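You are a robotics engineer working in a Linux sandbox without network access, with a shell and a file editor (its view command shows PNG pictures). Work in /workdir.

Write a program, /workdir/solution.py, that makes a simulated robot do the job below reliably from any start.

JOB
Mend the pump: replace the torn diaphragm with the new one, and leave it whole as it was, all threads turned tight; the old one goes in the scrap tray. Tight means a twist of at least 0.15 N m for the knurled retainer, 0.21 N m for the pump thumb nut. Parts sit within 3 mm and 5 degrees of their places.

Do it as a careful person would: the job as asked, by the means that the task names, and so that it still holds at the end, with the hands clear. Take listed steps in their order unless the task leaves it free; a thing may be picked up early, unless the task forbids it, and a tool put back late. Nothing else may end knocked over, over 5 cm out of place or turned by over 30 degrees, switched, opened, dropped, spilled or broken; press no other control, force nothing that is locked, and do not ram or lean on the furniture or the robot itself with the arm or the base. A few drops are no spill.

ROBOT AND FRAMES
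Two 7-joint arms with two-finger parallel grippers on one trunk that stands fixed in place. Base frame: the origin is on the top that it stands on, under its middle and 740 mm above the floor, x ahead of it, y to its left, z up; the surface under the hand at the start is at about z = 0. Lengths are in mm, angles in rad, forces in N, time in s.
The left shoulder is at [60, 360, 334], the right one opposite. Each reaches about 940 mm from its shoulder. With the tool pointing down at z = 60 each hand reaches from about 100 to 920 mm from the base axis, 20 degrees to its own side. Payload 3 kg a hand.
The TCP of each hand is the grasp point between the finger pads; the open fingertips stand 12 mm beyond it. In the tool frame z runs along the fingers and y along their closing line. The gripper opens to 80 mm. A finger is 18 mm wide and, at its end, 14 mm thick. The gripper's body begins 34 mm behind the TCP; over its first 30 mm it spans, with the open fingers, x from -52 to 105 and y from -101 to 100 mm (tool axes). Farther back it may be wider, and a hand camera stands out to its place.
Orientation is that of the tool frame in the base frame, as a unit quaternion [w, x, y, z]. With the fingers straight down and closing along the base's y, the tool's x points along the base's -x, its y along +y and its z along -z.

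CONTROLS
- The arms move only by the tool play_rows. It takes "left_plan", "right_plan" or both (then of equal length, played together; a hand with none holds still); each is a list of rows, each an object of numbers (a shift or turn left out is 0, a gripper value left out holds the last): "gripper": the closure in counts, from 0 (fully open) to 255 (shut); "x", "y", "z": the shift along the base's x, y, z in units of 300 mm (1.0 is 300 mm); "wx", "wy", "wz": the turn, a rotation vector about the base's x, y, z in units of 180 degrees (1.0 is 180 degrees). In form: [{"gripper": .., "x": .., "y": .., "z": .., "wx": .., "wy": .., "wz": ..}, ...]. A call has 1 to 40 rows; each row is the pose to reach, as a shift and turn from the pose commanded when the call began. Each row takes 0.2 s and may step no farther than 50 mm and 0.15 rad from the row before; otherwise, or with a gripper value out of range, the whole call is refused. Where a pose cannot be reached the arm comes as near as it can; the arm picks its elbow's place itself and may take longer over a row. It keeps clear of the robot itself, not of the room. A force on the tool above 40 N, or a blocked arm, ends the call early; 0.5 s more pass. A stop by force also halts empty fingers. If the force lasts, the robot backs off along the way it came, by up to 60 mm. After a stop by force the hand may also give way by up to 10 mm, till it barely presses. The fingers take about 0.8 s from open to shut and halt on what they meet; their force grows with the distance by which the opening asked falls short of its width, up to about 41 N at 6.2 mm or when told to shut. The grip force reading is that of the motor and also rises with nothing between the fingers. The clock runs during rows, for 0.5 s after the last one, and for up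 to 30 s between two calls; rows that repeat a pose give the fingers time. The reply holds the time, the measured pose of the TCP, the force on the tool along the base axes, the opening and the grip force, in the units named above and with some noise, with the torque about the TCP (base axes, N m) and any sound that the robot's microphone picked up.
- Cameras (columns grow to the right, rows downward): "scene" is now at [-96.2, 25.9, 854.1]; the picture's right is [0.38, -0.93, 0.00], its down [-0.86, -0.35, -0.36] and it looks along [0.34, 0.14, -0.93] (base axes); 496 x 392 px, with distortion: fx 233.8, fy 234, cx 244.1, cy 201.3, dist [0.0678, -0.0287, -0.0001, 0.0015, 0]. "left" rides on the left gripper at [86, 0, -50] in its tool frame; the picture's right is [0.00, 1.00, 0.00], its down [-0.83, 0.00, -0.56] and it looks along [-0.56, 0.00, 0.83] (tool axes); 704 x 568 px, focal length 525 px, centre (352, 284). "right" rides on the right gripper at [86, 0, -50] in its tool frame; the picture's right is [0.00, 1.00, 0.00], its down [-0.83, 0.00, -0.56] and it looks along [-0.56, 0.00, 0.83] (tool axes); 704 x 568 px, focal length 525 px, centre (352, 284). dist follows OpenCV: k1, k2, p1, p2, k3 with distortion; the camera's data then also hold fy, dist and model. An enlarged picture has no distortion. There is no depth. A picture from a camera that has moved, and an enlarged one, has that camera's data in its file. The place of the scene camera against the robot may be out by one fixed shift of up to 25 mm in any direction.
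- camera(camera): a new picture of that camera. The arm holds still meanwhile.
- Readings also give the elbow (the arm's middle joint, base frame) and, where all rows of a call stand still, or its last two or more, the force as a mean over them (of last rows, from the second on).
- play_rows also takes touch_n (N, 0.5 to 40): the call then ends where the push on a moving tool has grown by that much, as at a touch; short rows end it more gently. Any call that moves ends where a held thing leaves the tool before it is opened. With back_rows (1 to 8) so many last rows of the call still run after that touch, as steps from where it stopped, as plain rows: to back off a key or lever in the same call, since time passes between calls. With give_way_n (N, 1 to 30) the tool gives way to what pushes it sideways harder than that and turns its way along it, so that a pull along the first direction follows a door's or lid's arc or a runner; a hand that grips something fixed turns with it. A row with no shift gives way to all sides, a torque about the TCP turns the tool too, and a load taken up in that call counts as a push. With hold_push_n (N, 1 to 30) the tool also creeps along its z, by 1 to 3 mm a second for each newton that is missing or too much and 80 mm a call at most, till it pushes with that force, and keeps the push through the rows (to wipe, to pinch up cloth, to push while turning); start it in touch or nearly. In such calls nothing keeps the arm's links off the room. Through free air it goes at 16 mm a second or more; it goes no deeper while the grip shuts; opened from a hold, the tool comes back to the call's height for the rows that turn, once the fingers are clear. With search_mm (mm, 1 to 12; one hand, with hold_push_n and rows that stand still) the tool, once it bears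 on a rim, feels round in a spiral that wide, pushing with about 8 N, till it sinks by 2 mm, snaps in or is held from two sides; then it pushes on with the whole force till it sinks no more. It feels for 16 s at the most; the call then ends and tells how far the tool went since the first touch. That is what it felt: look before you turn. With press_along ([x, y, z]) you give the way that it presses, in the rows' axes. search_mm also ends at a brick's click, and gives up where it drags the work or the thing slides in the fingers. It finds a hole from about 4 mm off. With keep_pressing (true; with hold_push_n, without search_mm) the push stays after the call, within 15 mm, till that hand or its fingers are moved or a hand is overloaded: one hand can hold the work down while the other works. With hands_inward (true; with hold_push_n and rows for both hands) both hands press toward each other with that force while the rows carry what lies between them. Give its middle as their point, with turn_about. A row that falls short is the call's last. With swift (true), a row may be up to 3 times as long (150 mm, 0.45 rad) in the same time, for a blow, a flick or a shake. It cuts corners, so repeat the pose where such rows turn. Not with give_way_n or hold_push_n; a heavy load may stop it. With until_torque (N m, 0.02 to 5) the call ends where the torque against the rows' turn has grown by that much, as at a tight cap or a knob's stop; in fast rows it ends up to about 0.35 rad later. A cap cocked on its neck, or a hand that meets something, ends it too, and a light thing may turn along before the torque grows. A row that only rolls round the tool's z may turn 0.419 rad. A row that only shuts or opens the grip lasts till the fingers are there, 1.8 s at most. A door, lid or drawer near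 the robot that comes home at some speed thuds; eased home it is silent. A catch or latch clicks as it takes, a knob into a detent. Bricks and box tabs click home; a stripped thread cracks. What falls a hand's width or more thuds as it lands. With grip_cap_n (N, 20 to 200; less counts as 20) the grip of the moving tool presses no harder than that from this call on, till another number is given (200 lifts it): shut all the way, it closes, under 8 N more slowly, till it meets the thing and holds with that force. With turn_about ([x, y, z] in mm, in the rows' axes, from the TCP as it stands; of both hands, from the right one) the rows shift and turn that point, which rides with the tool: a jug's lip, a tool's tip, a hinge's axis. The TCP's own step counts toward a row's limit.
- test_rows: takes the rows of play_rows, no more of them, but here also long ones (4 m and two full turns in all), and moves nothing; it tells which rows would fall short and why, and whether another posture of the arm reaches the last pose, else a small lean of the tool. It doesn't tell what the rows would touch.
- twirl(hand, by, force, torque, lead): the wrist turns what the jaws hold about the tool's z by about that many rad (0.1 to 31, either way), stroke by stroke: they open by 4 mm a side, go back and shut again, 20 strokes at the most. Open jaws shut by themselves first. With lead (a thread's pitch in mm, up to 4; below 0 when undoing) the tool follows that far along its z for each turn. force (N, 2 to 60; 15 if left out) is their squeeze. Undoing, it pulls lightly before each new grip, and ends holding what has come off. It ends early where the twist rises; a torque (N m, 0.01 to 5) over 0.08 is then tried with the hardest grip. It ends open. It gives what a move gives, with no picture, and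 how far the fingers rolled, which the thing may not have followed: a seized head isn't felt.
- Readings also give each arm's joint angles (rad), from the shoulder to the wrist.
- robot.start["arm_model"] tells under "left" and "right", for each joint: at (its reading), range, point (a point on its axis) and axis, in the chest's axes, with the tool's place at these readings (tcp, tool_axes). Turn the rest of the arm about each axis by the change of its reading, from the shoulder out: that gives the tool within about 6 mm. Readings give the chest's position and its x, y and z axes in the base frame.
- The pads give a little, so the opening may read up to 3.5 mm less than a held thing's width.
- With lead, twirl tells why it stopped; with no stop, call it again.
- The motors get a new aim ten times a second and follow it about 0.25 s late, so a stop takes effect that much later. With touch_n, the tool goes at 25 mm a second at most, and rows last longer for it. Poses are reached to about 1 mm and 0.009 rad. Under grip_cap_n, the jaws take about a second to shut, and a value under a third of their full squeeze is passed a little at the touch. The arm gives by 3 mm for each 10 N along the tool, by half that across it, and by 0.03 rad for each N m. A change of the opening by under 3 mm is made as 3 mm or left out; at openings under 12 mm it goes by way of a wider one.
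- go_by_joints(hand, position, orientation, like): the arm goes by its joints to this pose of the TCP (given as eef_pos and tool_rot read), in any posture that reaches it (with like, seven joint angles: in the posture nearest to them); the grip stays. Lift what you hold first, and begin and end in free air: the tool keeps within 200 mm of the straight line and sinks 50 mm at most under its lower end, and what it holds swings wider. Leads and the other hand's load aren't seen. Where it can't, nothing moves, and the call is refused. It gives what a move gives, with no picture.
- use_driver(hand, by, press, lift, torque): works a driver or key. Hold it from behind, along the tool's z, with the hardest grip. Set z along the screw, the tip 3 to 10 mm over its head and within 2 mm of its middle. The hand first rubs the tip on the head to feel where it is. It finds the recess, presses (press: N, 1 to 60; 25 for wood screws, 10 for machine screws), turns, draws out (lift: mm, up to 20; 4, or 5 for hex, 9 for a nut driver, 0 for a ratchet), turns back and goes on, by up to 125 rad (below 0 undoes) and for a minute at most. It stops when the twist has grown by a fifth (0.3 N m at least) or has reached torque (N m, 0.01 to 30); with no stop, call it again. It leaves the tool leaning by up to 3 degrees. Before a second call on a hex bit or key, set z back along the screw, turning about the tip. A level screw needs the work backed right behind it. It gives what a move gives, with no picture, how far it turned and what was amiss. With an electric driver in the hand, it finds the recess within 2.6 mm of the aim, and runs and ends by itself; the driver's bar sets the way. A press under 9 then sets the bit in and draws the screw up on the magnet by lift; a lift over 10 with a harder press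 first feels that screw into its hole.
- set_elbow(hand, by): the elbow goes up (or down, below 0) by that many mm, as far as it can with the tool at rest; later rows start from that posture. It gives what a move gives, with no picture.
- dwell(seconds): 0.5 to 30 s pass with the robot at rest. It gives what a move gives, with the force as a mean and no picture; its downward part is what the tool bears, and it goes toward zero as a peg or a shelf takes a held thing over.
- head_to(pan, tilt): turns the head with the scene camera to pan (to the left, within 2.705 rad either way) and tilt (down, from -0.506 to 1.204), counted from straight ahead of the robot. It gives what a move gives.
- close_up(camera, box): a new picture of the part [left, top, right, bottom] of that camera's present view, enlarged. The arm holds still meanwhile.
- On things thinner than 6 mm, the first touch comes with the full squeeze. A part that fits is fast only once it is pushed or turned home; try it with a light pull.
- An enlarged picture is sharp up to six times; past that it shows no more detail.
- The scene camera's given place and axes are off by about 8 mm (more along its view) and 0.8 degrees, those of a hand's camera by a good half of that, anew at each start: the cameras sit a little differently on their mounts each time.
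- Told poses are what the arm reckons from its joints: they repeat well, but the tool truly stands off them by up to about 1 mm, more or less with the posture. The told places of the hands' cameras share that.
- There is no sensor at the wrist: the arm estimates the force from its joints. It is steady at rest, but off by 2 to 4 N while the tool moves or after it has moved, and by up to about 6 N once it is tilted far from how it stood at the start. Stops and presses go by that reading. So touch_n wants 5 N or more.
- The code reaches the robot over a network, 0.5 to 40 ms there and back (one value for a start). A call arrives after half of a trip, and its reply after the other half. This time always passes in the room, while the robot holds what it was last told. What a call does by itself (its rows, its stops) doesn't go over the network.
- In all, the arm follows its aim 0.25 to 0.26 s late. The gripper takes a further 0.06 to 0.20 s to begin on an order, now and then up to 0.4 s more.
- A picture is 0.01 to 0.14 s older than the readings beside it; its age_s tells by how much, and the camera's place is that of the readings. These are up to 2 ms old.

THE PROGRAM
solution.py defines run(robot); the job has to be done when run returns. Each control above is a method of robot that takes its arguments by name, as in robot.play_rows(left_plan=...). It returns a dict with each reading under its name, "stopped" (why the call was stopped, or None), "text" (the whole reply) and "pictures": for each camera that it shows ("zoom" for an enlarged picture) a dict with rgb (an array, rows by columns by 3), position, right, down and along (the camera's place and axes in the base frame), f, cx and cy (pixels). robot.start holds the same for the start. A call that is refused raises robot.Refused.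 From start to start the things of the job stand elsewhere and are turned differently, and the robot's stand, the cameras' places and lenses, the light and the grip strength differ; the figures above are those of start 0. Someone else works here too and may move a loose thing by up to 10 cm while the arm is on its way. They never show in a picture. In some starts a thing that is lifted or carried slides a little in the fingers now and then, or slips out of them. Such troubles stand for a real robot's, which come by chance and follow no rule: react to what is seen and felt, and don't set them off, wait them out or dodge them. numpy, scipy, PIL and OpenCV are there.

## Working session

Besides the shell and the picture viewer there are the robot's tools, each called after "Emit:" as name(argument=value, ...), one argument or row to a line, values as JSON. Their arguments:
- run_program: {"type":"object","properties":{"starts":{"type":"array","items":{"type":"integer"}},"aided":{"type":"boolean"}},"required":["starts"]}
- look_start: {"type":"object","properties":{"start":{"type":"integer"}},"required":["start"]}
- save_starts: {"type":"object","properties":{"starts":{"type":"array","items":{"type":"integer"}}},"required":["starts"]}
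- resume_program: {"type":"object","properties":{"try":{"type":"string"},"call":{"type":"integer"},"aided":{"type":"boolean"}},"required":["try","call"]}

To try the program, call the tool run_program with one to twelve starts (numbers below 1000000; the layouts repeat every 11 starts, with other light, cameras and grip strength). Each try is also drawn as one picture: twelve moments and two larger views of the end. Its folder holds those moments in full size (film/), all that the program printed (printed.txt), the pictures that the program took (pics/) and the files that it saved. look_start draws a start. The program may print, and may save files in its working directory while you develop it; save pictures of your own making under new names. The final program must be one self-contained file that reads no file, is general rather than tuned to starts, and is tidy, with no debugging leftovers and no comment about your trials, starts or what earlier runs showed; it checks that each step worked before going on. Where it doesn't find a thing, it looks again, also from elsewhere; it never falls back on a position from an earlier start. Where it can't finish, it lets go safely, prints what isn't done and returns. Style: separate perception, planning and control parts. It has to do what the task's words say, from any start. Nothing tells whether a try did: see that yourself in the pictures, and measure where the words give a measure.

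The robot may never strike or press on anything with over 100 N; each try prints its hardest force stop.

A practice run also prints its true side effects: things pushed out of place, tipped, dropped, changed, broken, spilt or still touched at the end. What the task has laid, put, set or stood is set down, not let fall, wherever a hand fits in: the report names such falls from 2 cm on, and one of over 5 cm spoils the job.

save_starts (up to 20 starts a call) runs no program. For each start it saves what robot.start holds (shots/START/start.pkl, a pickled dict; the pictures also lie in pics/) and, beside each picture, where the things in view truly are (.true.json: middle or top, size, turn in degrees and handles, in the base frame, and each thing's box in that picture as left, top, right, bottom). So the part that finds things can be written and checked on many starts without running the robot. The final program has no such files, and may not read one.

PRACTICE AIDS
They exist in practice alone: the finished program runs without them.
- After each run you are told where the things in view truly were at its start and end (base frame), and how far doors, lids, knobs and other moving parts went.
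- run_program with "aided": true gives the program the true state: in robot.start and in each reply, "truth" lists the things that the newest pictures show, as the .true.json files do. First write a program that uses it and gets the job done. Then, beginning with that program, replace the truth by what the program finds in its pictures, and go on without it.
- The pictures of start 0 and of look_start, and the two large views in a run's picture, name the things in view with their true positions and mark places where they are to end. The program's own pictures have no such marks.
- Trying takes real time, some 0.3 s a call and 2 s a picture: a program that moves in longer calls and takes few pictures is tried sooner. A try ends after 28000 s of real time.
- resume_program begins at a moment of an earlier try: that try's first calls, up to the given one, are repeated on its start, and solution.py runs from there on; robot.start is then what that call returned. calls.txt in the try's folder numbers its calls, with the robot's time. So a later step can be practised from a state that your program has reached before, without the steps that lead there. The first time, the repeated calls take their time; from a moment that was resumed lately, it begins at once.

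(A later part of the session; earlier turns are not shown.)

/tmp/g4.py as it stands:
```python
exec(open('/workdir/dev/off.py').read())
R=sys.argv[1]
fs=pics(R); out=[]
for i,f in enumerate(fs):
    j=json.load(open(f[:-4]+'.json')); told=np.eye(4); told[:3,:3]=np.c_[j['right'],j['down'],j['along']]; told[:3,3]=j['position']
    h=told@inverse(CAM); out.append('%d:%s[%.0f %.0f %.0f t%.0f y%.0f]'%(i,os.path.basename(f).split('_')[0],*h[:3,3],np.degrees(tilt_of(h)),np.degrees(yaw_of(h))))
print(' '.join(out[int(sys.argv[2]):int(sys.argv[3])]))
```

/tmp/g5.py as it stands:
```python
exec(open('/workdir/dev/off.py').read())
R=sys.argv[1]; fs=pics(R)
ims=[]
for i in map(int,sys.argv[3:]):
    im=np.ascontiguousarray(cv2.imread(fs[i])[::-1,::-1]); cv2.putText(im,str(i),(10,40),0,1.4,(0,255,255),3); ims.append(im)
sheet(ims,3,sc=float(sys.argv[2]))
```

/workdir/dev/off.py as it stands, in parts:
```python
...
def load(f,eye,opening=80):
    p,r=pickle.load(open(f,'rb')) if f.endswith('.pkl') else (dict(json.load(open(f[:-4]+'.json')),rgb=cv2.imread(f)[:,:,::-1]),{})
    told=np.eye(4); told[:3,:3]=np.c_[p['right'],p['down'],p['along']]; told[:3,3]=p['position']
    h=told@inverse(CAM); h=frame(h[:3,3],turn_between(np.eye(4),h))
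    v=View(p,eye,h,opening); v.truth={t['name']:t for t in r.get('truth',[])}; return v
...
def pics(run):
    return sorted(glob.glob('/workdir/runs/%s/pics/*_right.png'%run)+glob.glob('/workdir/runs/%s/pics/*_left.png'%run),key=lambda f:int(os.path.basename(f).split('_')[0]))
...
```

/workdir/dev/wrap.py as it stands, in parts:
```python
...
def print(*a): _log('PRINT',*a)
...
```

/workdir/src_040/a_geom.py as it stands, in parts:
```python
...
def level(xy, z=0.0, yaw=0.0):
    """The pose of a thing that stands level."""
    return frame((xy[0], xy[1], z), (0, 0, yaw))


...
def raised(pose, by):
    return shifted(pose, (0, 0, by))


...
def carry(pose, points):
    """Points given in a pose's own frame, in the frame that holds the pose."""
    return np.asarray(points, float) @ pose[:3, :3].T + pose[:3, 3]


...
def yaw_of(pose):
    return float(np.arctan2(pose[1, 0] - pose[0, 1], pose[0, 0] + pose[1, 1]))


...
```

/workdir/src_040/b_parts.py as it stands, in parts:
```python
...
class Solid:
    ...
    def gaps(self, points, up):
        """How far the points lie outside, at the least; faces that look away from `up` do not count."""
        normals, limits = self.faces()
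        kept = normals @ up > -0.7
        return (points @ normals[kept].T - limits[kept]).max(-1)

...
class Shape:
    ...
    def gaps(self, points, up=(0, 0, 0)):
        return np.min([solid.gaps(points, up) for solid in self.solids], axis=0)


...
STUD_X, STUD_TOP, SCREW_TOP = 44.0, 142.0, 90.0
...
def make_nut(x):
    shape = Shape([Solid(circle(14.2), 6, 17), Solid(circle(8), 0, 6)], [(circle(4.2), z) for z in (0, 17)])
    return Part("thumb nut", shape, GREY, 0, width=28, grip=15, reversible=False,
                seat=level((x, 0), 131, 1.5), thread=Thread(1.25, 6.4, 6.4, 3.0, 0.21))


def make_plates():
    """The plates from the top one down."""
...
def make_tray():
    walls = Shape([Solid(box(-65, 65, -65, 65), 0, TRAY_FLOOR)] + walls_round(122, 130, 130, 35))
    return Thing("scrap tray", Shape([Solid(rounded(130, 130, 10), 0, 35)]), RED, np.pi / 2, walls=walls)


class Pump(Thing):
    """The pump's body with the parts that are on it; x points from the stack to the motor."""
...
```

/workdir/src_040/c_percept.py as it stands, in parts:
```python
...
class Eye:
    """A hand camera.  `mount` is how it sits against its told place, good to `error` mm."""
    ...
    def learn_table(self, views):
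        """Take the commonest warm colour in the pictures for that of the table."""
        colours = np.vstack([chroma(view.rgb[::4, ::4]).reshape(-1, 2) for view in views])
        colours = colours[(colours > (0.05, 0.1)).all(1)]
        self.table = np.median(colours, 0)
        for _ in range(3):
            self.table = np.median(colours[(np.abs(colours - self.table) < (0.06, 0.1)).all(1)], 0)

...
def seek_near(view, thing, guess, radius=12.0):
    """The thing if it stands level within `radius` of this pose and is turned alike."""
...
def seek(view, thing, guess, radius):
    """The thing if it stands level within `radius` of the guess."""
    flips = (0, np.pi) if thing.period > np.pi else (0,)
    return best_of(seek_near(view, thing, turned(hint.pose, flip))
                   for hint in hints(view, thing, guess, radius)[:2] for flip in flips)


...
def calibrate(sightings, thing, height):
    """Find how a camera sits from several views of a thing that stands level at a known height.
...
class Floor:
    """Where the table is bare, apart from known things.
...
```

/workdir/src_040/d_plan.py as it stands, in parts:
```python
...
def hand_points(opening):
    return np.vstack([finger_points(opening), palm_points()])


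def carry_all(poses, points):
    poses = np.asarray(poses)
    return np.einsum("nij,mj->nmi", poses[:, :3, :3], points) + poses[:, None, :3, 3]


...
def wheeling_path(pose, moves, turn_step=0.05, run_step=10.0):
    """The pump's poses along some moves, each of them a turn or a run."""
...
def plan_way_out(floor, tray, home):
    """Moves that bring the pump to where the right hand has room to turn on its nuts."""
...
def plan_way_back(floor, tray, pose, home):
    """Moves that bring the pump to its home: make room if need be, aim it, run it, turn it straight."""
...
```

View /tmp/b.png

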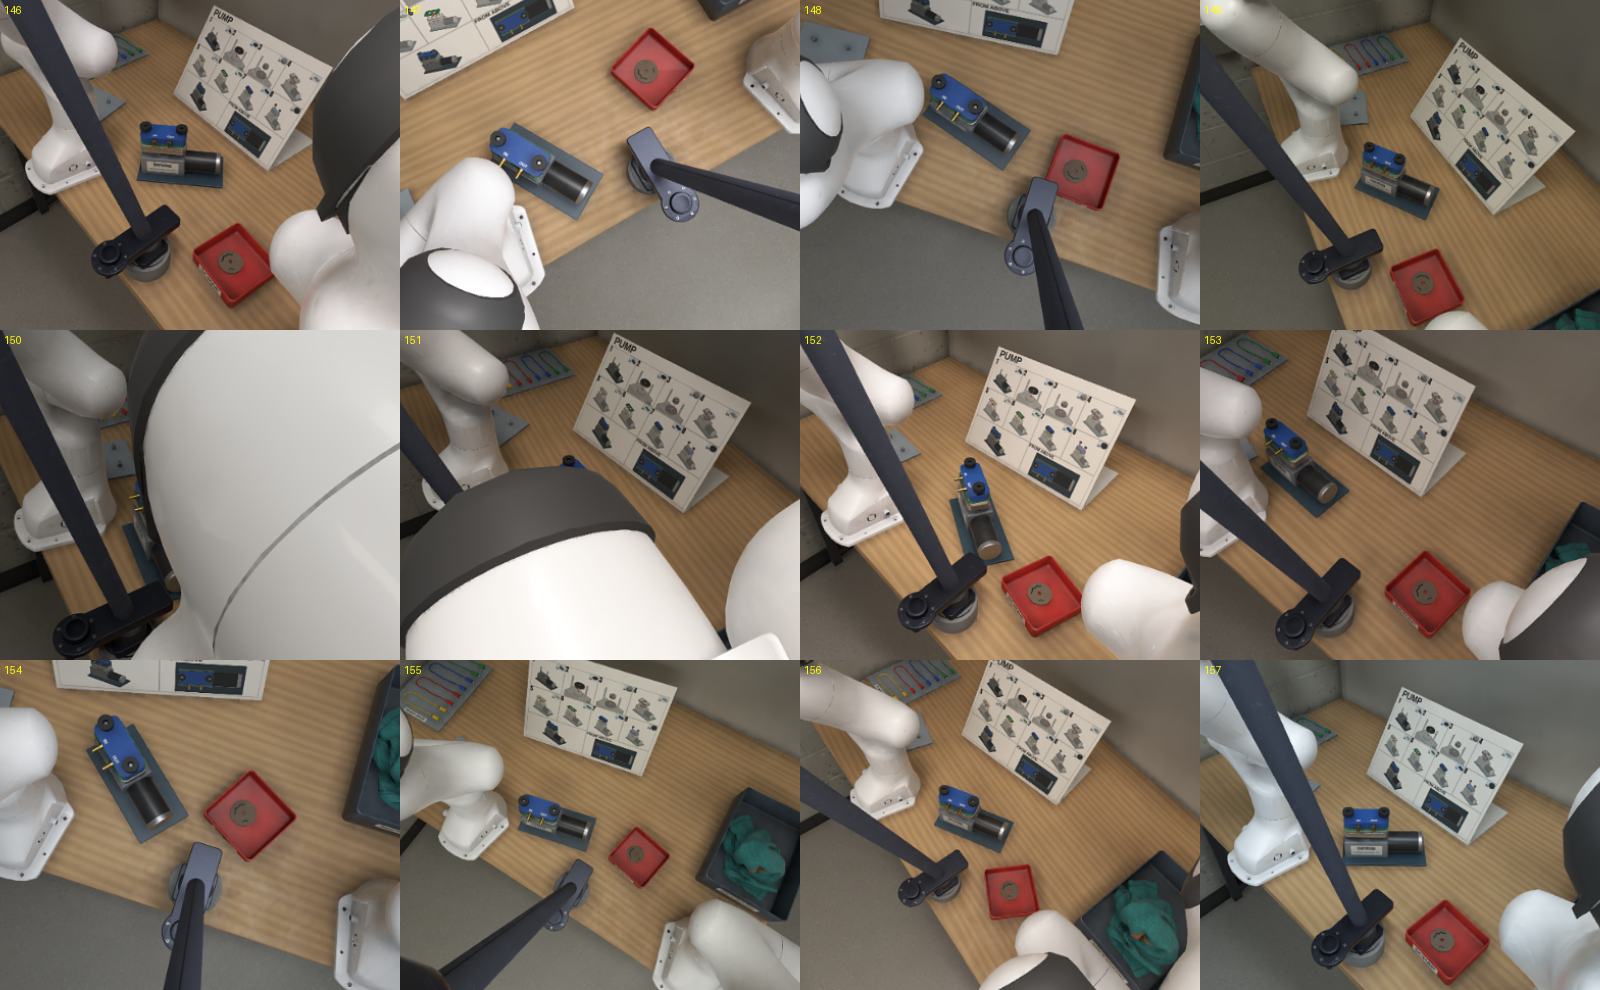

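```bash
cd /workdir; python3 /tmp/g5.py 040_start153 0.6 33 37 38 39 43 44 56 57 58; cp /tmp/a.png /tmp/c.png; python3 /tmp/g4.py 040_start148 0 100; awk 'NR>=380&&NR<=545' runs/040_start156/calls.txt | awk '{printf "%s:%s%s ", $1,$2,substr($4,1,1)}' | cut -c1-1500
```

```text
0:000[542 89 366 t0 y-180] 1:000[405 536 392 t0 y-180] 2:005[468 -130 400 t0 y-180] 3:009[342 -120 402 t34 y180] 4:012[292 170 401 t34 y180] 5:036[239 115 230 t0 y-3] 6:042[239 115 230 t0 y-72] 7:048[239 115 230 t0 y-141] 8:057[252 72 227 t0 y15] 9:096[287 -101 96 t0 y-90] 10:104[223 156 226 t0 y15] 11:139[375 -60 96 t1 y-90] 12:145[238 114 205 t0 y-71] 13:157[423 -110 94 t0 y-90] 14:164[238 114 193 t0 y-71] 15:177[422 -110 105 t0 y-90] 16:183[237 113 191 t0 y-71] 17:196[421 -111 118 t0 y-90] 18:202[237 114 179 t0 y-71] 19:215[420 -112 130 t0 y-90] 20:222[237 113 179 t0 y-28] 21:268[422 -21 95 t0 y-90] 22:274[237 114 165 t0 y-36] 23:281[145 -54 179 t0 y-60] 24:287[144 -55 179 t0 y-60] 25:299[330 610 330 t0 y45] 26:307[226 566 97 t1 y50] 27:309[271 549 75 t0 y65] 28:311[271 549 75 t0 y19] 29:313[241 522 52 t0 y42] 30:335[286 -99 102 t0 y-45] 31:351[286 -99 104 t0 y-90] 32:365[237 113 166 t0 y-36] 33:370[421 -20 96 t0 y-90] 34:428[236 113 180 t0 y-27] 35:434[419 -111 131 t0 y-90] 36:441[235 113 174 t0 y-71] 37:447[237 113 100 t0 y-71] 38:450[235 113 179 t0 y-71] 39:455[420 -111 118 t0 y-90] 40:463[236 113 169 t0 y-71] 41:469[237 114 112 t0 y-71] 42:472[235 113 192 t0 y-71] 43:477[422 -111 106 t0 y-90] 44:484[236 113 162 t0 y-70] 45:490[237 113 113 t0 y-70] 46:493[236 113 193 t0 y-70] 47:499[422 -110 95 t0 y-90] 48:506[235 113 170 t0 y-70] 49:512[237 113 126 t0 y-70] 50:515[236 113 206 t0 y-70] 51:521[374 -60 96 t0 y-90] 52:570[221 154 227 t0 y16] 53:577[285 -100 96 t0 y-89] 54:615[249 72 226 t0 y16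] 55:620[220 155 226 t0 y15] 56:632[221 154 227 t0 y15] 57:637[248 72 226 t0 y15] 58:662[248 71 227 t0 y15] 59:668[292 170 401 t34 y180] 60:689[292 170 401 t34 y-180]
380:830.6p 381:830.7t 382:831.6p 383:831.7t 384:833.4p 385:833.5c 386:834.1t 387:835.0p 388:836.2p 389:836.2c 390:837.9p 391:841.5p 392:845.4p 393:849.4p 394:853.3p 395:857.3p 396:861.2p 397:865.4p 398:869.5p 399:873.9p 400:877.9p 401:882.1p 402:886.1p 403:890.1p 404:894.0p 405:897.8p 406:901.9p 407:906.1p 408:910.2p 409:914.0p 410:918.0p 411:922.4p 412:926.8p 413:930.7p 414:934.9p 415:935.6p 416:939.4p 417:940.2p 418:944.3p 419:945.1p 420:949.2p 421:950.0p 422:954.0p 423:954.8p 424:956.7p 425:956.8t 426:958.3p 427:959.3p 428:961.7p 429:962.5p 430:965.8p 431:966.8p 432:968.1p 433:968.9p 434:973.0p 435:977.0p 436:981.0p 437:985.0p 438:989.0p 439:992.9p 440:997.1p 441:1001.0p 442:1004.8p 443:1008.6p 444:1013.3p 445:1017.8p 446:1022.0p 447:1026.0p 448:1030.2p 449:1034.1p 450:1038.1p 451:1042.0p 452:1046.1p 453:1050.1p 454:1054.0p 455:1058.3p 456:1062.2p 457:1065.6p 458:1066.9p 459:1070.1p 460:1071.2p 461:1073.9p 462:1074.9p 463:1077.5p 464:1079.3p 465:1082.5p 466:1083.5p 467:1086.1p 468:1087.0p 469:1090.0p 470:1091.2p 471:1094.0p 472:1095.0p 473:1097.5p 474:1099.3p 475:1102.5p 476:1103.2p 477:1106.0p 478:1106.8p 479:1109.1p 480:1110.1p 481:1113.9p 482:1115.0p 483:1117.4p 484:1117.4c 485:1118.6s 486:1118.7t 487:1123.4p 488:1124.6p 489:1125.7p 490:1125.8c 491:1127.2p 492:1130.8p 493:1132.4p 494:1135.0p 495:1135.0t 496:1139.0p 497:1139.0c 498:1140.5p 499:1142.6p 500:1143.5p 501:1150.7p 502:1151.4p 503:1151.5c 504:1153.1p 505:1154.8p 506:1154.9c 507:1156.1s 508:1156.2t 509:1160.7p 5
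```

View /tmp/c.png

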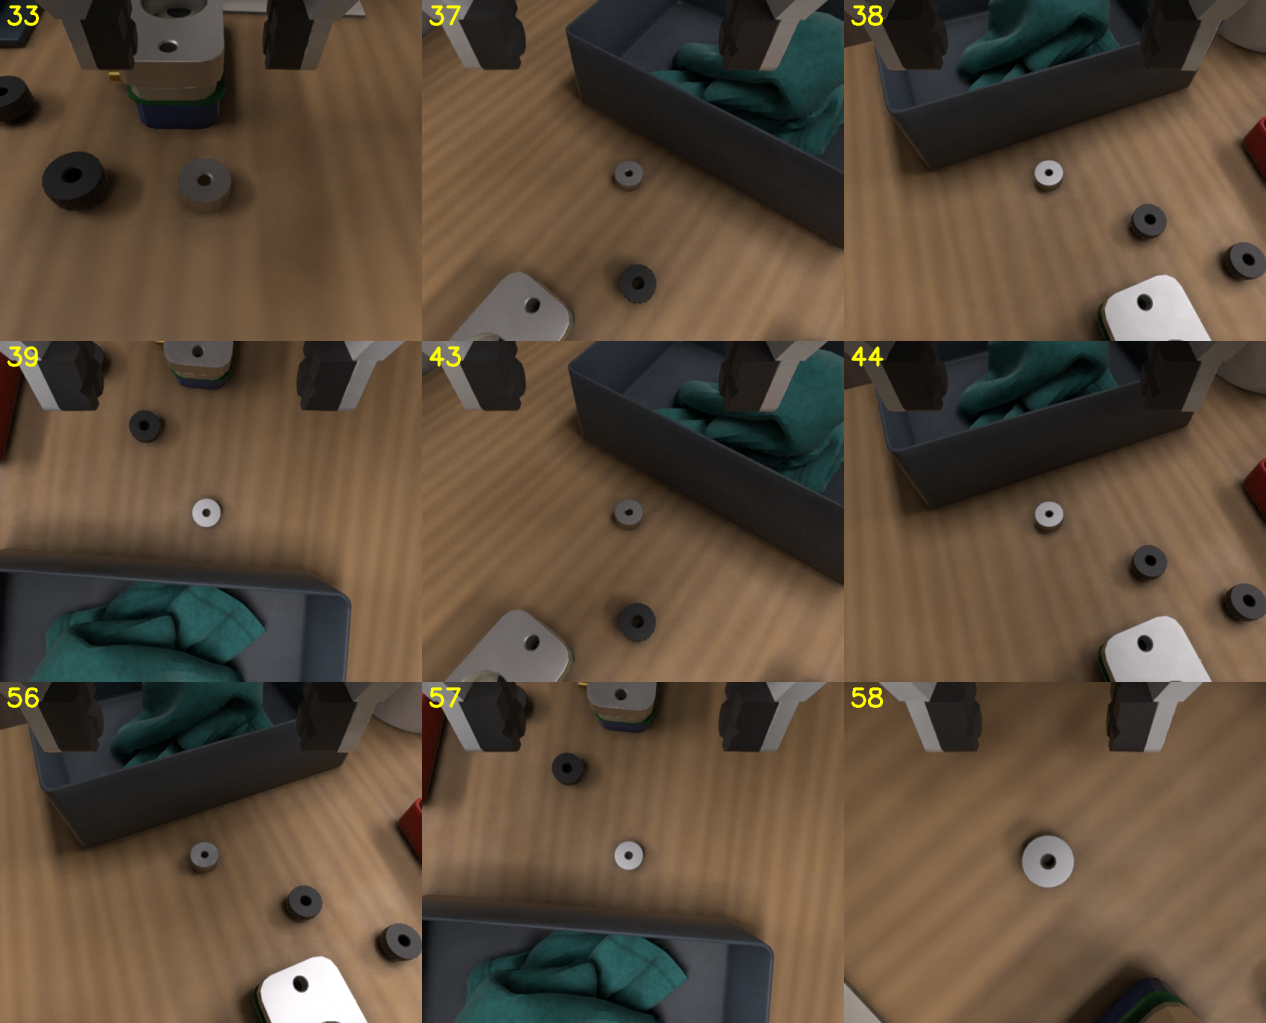

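```bash
cd /workdir; python3 /tmp/g5.py 040_start148 0.6 3 9 23 24 31 53; cp /tmp/a.png /tmp/c.png; grep -n "class Spanner" -A88 src/e_control.py | sed -n '12,90p'
```

```text
234-
235-    def _roll(self, start, by, lead=True, step=0.38):
236-        count = int(np.ceil(abs(by) / step + 1e-6))
237-        rise = lead * self.thread.pitch / (2 * np.pi)
238-        return [raised(turned(start, turn), rise * turn) for turn in by * np.arange(1, count + 1) / count]
239-
240-    def _reach_round(self, grip):
241-        """Steps that let go of the part and bring the open fingers to another grip."""
242-        arm = self.arm
243-        turn = wrapped(yaw_of(grip) - yaw_of(arm.aim))
244-        start = turned(grip, -turn)
245-        return ([at_height(arm.aim, arm.pose[2, 3]), self.part.width + 10, start]
246-                + self._roll(start, turn, lead=False) + [grip])
247-
248-    def _follow(self, stroke):
249-        """Correct the seat by how the arm has given way in a stroke; the pump may creep."""
250-        x, y, _ = carry(inverse(self.arm.aim), self.arm.pose[:3, 3])
251-        error = self.arm.aim[:3, :2] @ ((x - y * np.sin(stroke)) / (1 - np.cos(stroke)), y)
252-        self.seat = shifted(self.seat, 0.4 * error)
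253-
254-    def _stroke(self, start, by, step=0.38, **limit):
255-        """Take a new grip and turn the part; gives how far the hand turned."""
256-        arm, grip = self.arm, self._grip(start)
257-        steps = self._reach_round(grip) + [self.part.width - arm.SQUEEZE]
258-        if limit:
259-            arm.play(steps)
260-            steps = []
261-        if not arm.play(steps + self._roll(grip, by, step=step), **limit) and abs(by) > 1:
262-            self._follow(by)
263-        arm.expect_width(self.part.width)
264-        self.thread.turns = float(np.clip(self.thread.turns - by / (2 * np.pi), 0, self.thread.length))
265-        return angle_between(grip, arm.pose)
266-
267-    def undo(self):
268-        """Unscrew the part; the hand ends holding it, just off the thread."""
269-        thread = self.thread
270-        for _ in range(int((thread.turns + 4) * 2 * np.pi / thread.sweep)):
271-            self._stroke(-thread.sweep, thread.sweep)
272-            if thread.turns < 1.2 and self.arm.pulls_free():
273-                thread.turns = 0.0
274-                return
275-        raise Trouble(f"the {self.part.name} does not come off")
276-
277-    def start(self, entry):
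278-        """Set the held part on the tip of its thread and turn it; tells whether it has taken."""
279-        arm, thread = self.arm, self.thread
280-        arm.move([raised(entry, 12)])
281-        if not arm.lower(raised(entry, -7)):
282-            raise Trouble(f"the {self.part.name} did not meet its thread")
283-        arm.rub(1.3)
284-        arm.lower(raised(entry, -7))
285-        arm.play(self._roll(arm.aim, -thread.sweep))
286-        if arm.pulls_free():
287-            arm.move([raised(arm.aim, 9)])
288-            return False
289-        thread.turns = thread.sweep / (2 * np.pi)
290-        return True
291-
292-    def do_up(self):
293-        """Screw the part down till three strokes running stop at once, on more than the twist asked.
294-
295-        The wrist springs back from such a stop, so a last stroke runs on till the fingers slip.
296-        """
297-        thread, start, stops = self.thread, 0.75 - self.thread.sweep / 2, 0
298-        while thread.turns < thread.length - 1:
299-            self._stroke(0, -thread.sweep)
300-        for margin in np.linspace(0.14, 0.02, 25):
301-            turn = self._stroke(start, -1.5, until_torque=thread.torque + margin)
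302-            stops = stops + 1 if turn < 0.5 else 0
303-            if stops == 3:
304-                self._stroke(start, -0.8, step=0.15)
305-                return self.arm.release(self.part.width + 10)
306-        raise Trouble(f"the {self.part.name} does not get tight")
307-
308-
309-def slip_on(arm, entry):
310-    """Lower the held part over the tips of its pins; tells whether it went."""
311-    arm.move([raised(entry, 12)])
```

View /tmp/c.png

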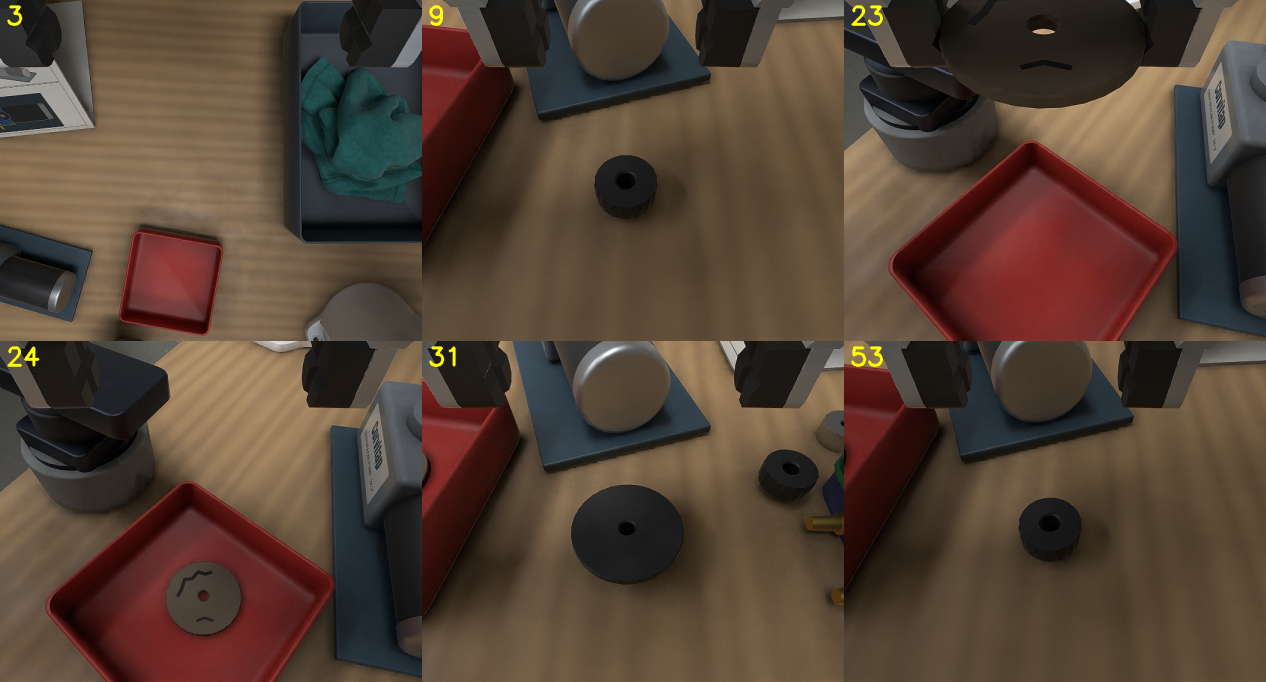

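```bash
cd /workdir; python3 /tmp/g5.py 040_start148 0.6 4 59 60; cp /tmp/a.png /tmp/c.png; cat > /tmp/t1.py <<'E'
exec(open('/workdir/dev/off.py').read())
tray=make_tray(); tray.pose=level((144,-67),0,np.radians(-100))
home=level((174,218),0,np.radians(-106))
fl=Floor()
print('out',plan_way_out(fl,tray,home))
for p in [(248,111,-71),(246,112,-70),(250,110,-72),(245,110,-73)]:
    pose=level(p[:2],0,np.radians(p[2]))
    m=plan_way_back(fl,tray,pose,home)
    path=wheeling_path(pose,m)
    g=tray.gaps(carry_all(path,Pump.SOLE)).min(1)
    h=tray.gaps(carry_all(path,carry(raised(Pump.MOTOR_GRIP,12),hand_points(55)))).min(1)
    h0=tray.gaps(carry_all(path,carry(Pump.MOTOR_GRIP,hand_points(80)))).min(1)
    print(np.round(m,2).tolist(),np.round(g),h.min(),h0[[0,-1]])
E
python3 /tmp/t1.py; tail -52 runs/040_start148/calls.txt | awk '{printf "%s:%s%s ", $1,$2,substr($4,1,1)}'
```

```text
out [(np.float64(0.7000000000000001), 0), (0, 90)]
[[0.0, -10.0], [0.0, 0.0], [0.0, -106.73], [-0.61, 0.0]] [12. 11. 10. 10. 11. 12. 20. 28. 37. 45. 54. 62. 71. 68. 66. 64. 63. 62. 62. 62. 63. 64. 66. 67. 65. 64.] 20.92228368191104 [13. 48.]
[[0.0, -75.0], [-0.12, 0.0], [0.0, -40.35], [-0.51, 0.0]] [12. 11. 11. 10. 10. 11. 18. 26. 35. 32. 30. 28. 36. 43. 51. 58. 66. 64. 63. 62. 62. 62. 63. 64. 66. 67. 65. 64.] 21.364812747810532 [13. 48.]
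[[0.0, 0.0], [0.04, 0.0], [0.0, -118.37], [-0.63, 0.0]] [12. 15. 14. 16. 17. 16. 15. 21. 29. 38. 46. 55. 63. 72. 69. 67. 65. 63. 62. 62. 62. 63. 64. 66. 67. 65. 64.] 24.90678551858997 [13. 48.]
[[0.0, 0.0], [0.03, 0.0], [0.0, -116.74], [-0.6, 0.0]] [ 5. 10.  9.  8.  8. 10. 11. 19. 27. 36. 44. 53. 61. 70. 68. 65. 64. 63. 62. 62. 62. 63. 64. 66. 67. 65. 64.] 18.842169423155866 [ 8.28 48.  ]
585:1242.9p 586:1245.9p 587:1246.7p 588:1249.2p 589:1251.5p 590:1254.8p 591:1255.8p 592:1259.1p 593:1259.9p 594:1262.2p 595:1263.2p 596:1266.6p 597:1267.3p 598:1269.8p 599:1270.8p 600:1273.4p 601:1274.2p 602:1278.6p 603:1279.7p 604:1283.2p 605:1283.2c 606:1284.5s 607:1284.6t 608:1289.3p 609:1292.7p 610:1293.5s 611:1293.5c 612:1296.1s 613:1296.2t 614:1301.0p 615:1302.0p 616:1302.8s 617:1302.8t 618:1304.1p 619:1305.6p 620:1307.4p 621:1312.7p 622:1313.8p 623:1315.1p 624:1319.9p 625:1321.4p 626:1322.7p 627:1324.0p 628:1326.8p 629:1326.8t 630:1330.7p 631:1330.8c 632:1332.6t 633:1333.5p 634:1333.6t 635:1337.5p 636:1338.6s 
```

View /tmp/c.png

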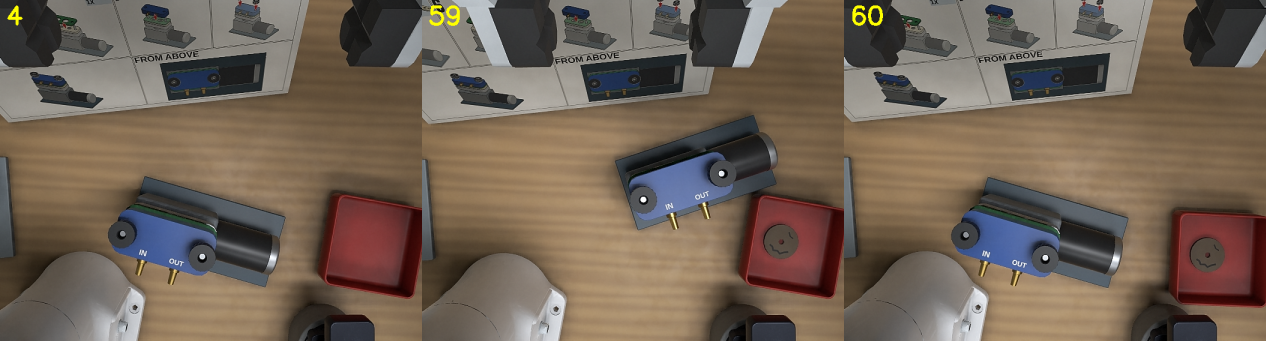

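```bash
cd /workdir; grep -n "def load" -A12 dev/off.py; cat > /tmp/t2.py <<'E'
exec(open('/workdir/dev/off.py').read())
R='040_start148'; fs=pics(R)
eye=Eye()
vs={i:load(fs[i],eye) for i in (2,3,4,5,6,7,23,24,59,60)}
eye.learn_table([vs[2],vs[3],vs[4]])
parts=[make_nut(x) for x in (STUD_X,-STUD_X)]+make_plates()
pump=Pump(parts); tray=make_tray()
pose=level((239,115),0,np.radians(-72))
for _ in range(2):
    s=list(filter(None,(seek_near(vs[i],pump,pose,25) for i in (5,6,7)))); pose=calibrate(s,pump,0)
f=lambda p:(np.round(p[:2,3],1),round(np.degrees(yaw_of(p)),1))
print('work',f(pose))
home=seek_near(vs[4],pump,level((174,218),0,np.radians(-106)),20).pose; print('home',f(home))
now=seek(vs[59],pump,pose,60).pose; print('now',f(now))
for i in (3,4,23,24,59,60):
    s=seek(vs[i],tray,level((144,-67),0,np.radians(-10)),40); print(i,s and f(s.pose))
tray.pose=seek(vs[24],tray,level((144,-67),0,np.radians(-10)),40).pose
m=plan_way_back(Floor(),tray,now,home); path=wheeling_path(now,m)
print(np.round(m,2).tolist(),np.round(tray.gaps(carry_all(path,Pump.SOLE)).min(1)), tray.gaps(carry(now@Pump.MOTOR_GRIP,hand_points(80))).min())
E
python3 /tmp/t2.py
```

```text
6:def load(f,eye,opening=80):
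7-    p,r=pickle.load(open(f,'rb')) if f.endswith('.pkl') else (dict(json.load(open(f[:-4]+'.json')),rgb=cv2.imread(f)[:,:,::-1]),{})
8-    told=np.eye(4); told[:3,:3]=np.c_[p['right'],p['down'],p['along']]; told[:3,3]=p['position']
9-    h=told@inverse(CAM); h=frame(h[:3,3],turn_between(np.eye(4),h))
10-    v=View(p,eye,h,opening); v.truth={t['name']:t for t in r.get('truth',[])}; return v
11-def tp(t): return level(t['centre'],t['foot_top_z'][0],np.radians(t['yaw']))
12-def draw(v,shape,pose,m=None,scale=1,crop=None):
13-    im=np.ascontiguousarray(v.rgb[:,:,::-1]).astype(np.uint8); im[v.open==0]//=2
14-    im=cv2.resize(im,None,fx=scale,fy=scale,interpolation=cv2.INTER_CUBIC)
15-    px=v.project(carry(pose,shape.points[v.visible(shape,pose,shape.points)]))
16-    for p in px: cv2.circle(im,tuple(((p+.5)*scale*16-8).astype(int).tolist()),18,(0,0,255),-1,cv2.LINE_AA,4)
17-    for p in v.project(carry(pose,shape.edges(carry(inverse(pose),v.camera[:3,3]))[0])): cv2.circle(im,tuple(((p+.5)*scale*16-8).astype(int).tolist()),18,(0,0,255),-1,cv2.LINE_AA,4)
18-    if m is not None and len(m.points):
work (array([238.4, 113.9]), np.float64(-71.1))
home (array([172.3, 219.1]), np.float64(-106.2))
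now (array([235.6, 113.4]), np.float64(-71.9))
3 (array([142.6, -66.1]), np.float64(-10.3))
4 (array([143.3, -66.2]), np.float64(-10.0))
23 (array([142.8, -67.2]), np.float64(-10.1))
24 (array([142.8, -67.3]), np.float64(-10.1))
59 (array([143.2, -66.2]), np.float64(-10.1))
60 (array([126.9, -71. ]), np.float64(0.6))
[[0.0, -45.0], [-0.11, 0.0], [0.0, -67.42], [-0.49, 0.0]] [ 2.  2.  1.  1.  1.  9.  7.  5.  4. 12. 21. 30. 39. 48. 57. 66. 65. 64. 63. 64. 64. 66. 67. 69. 67. 65.] 1.8537287957459512
```

```bash
cd /workdir; cmp solution.py dev/solution_040.py && echo same
```

```text
same
```

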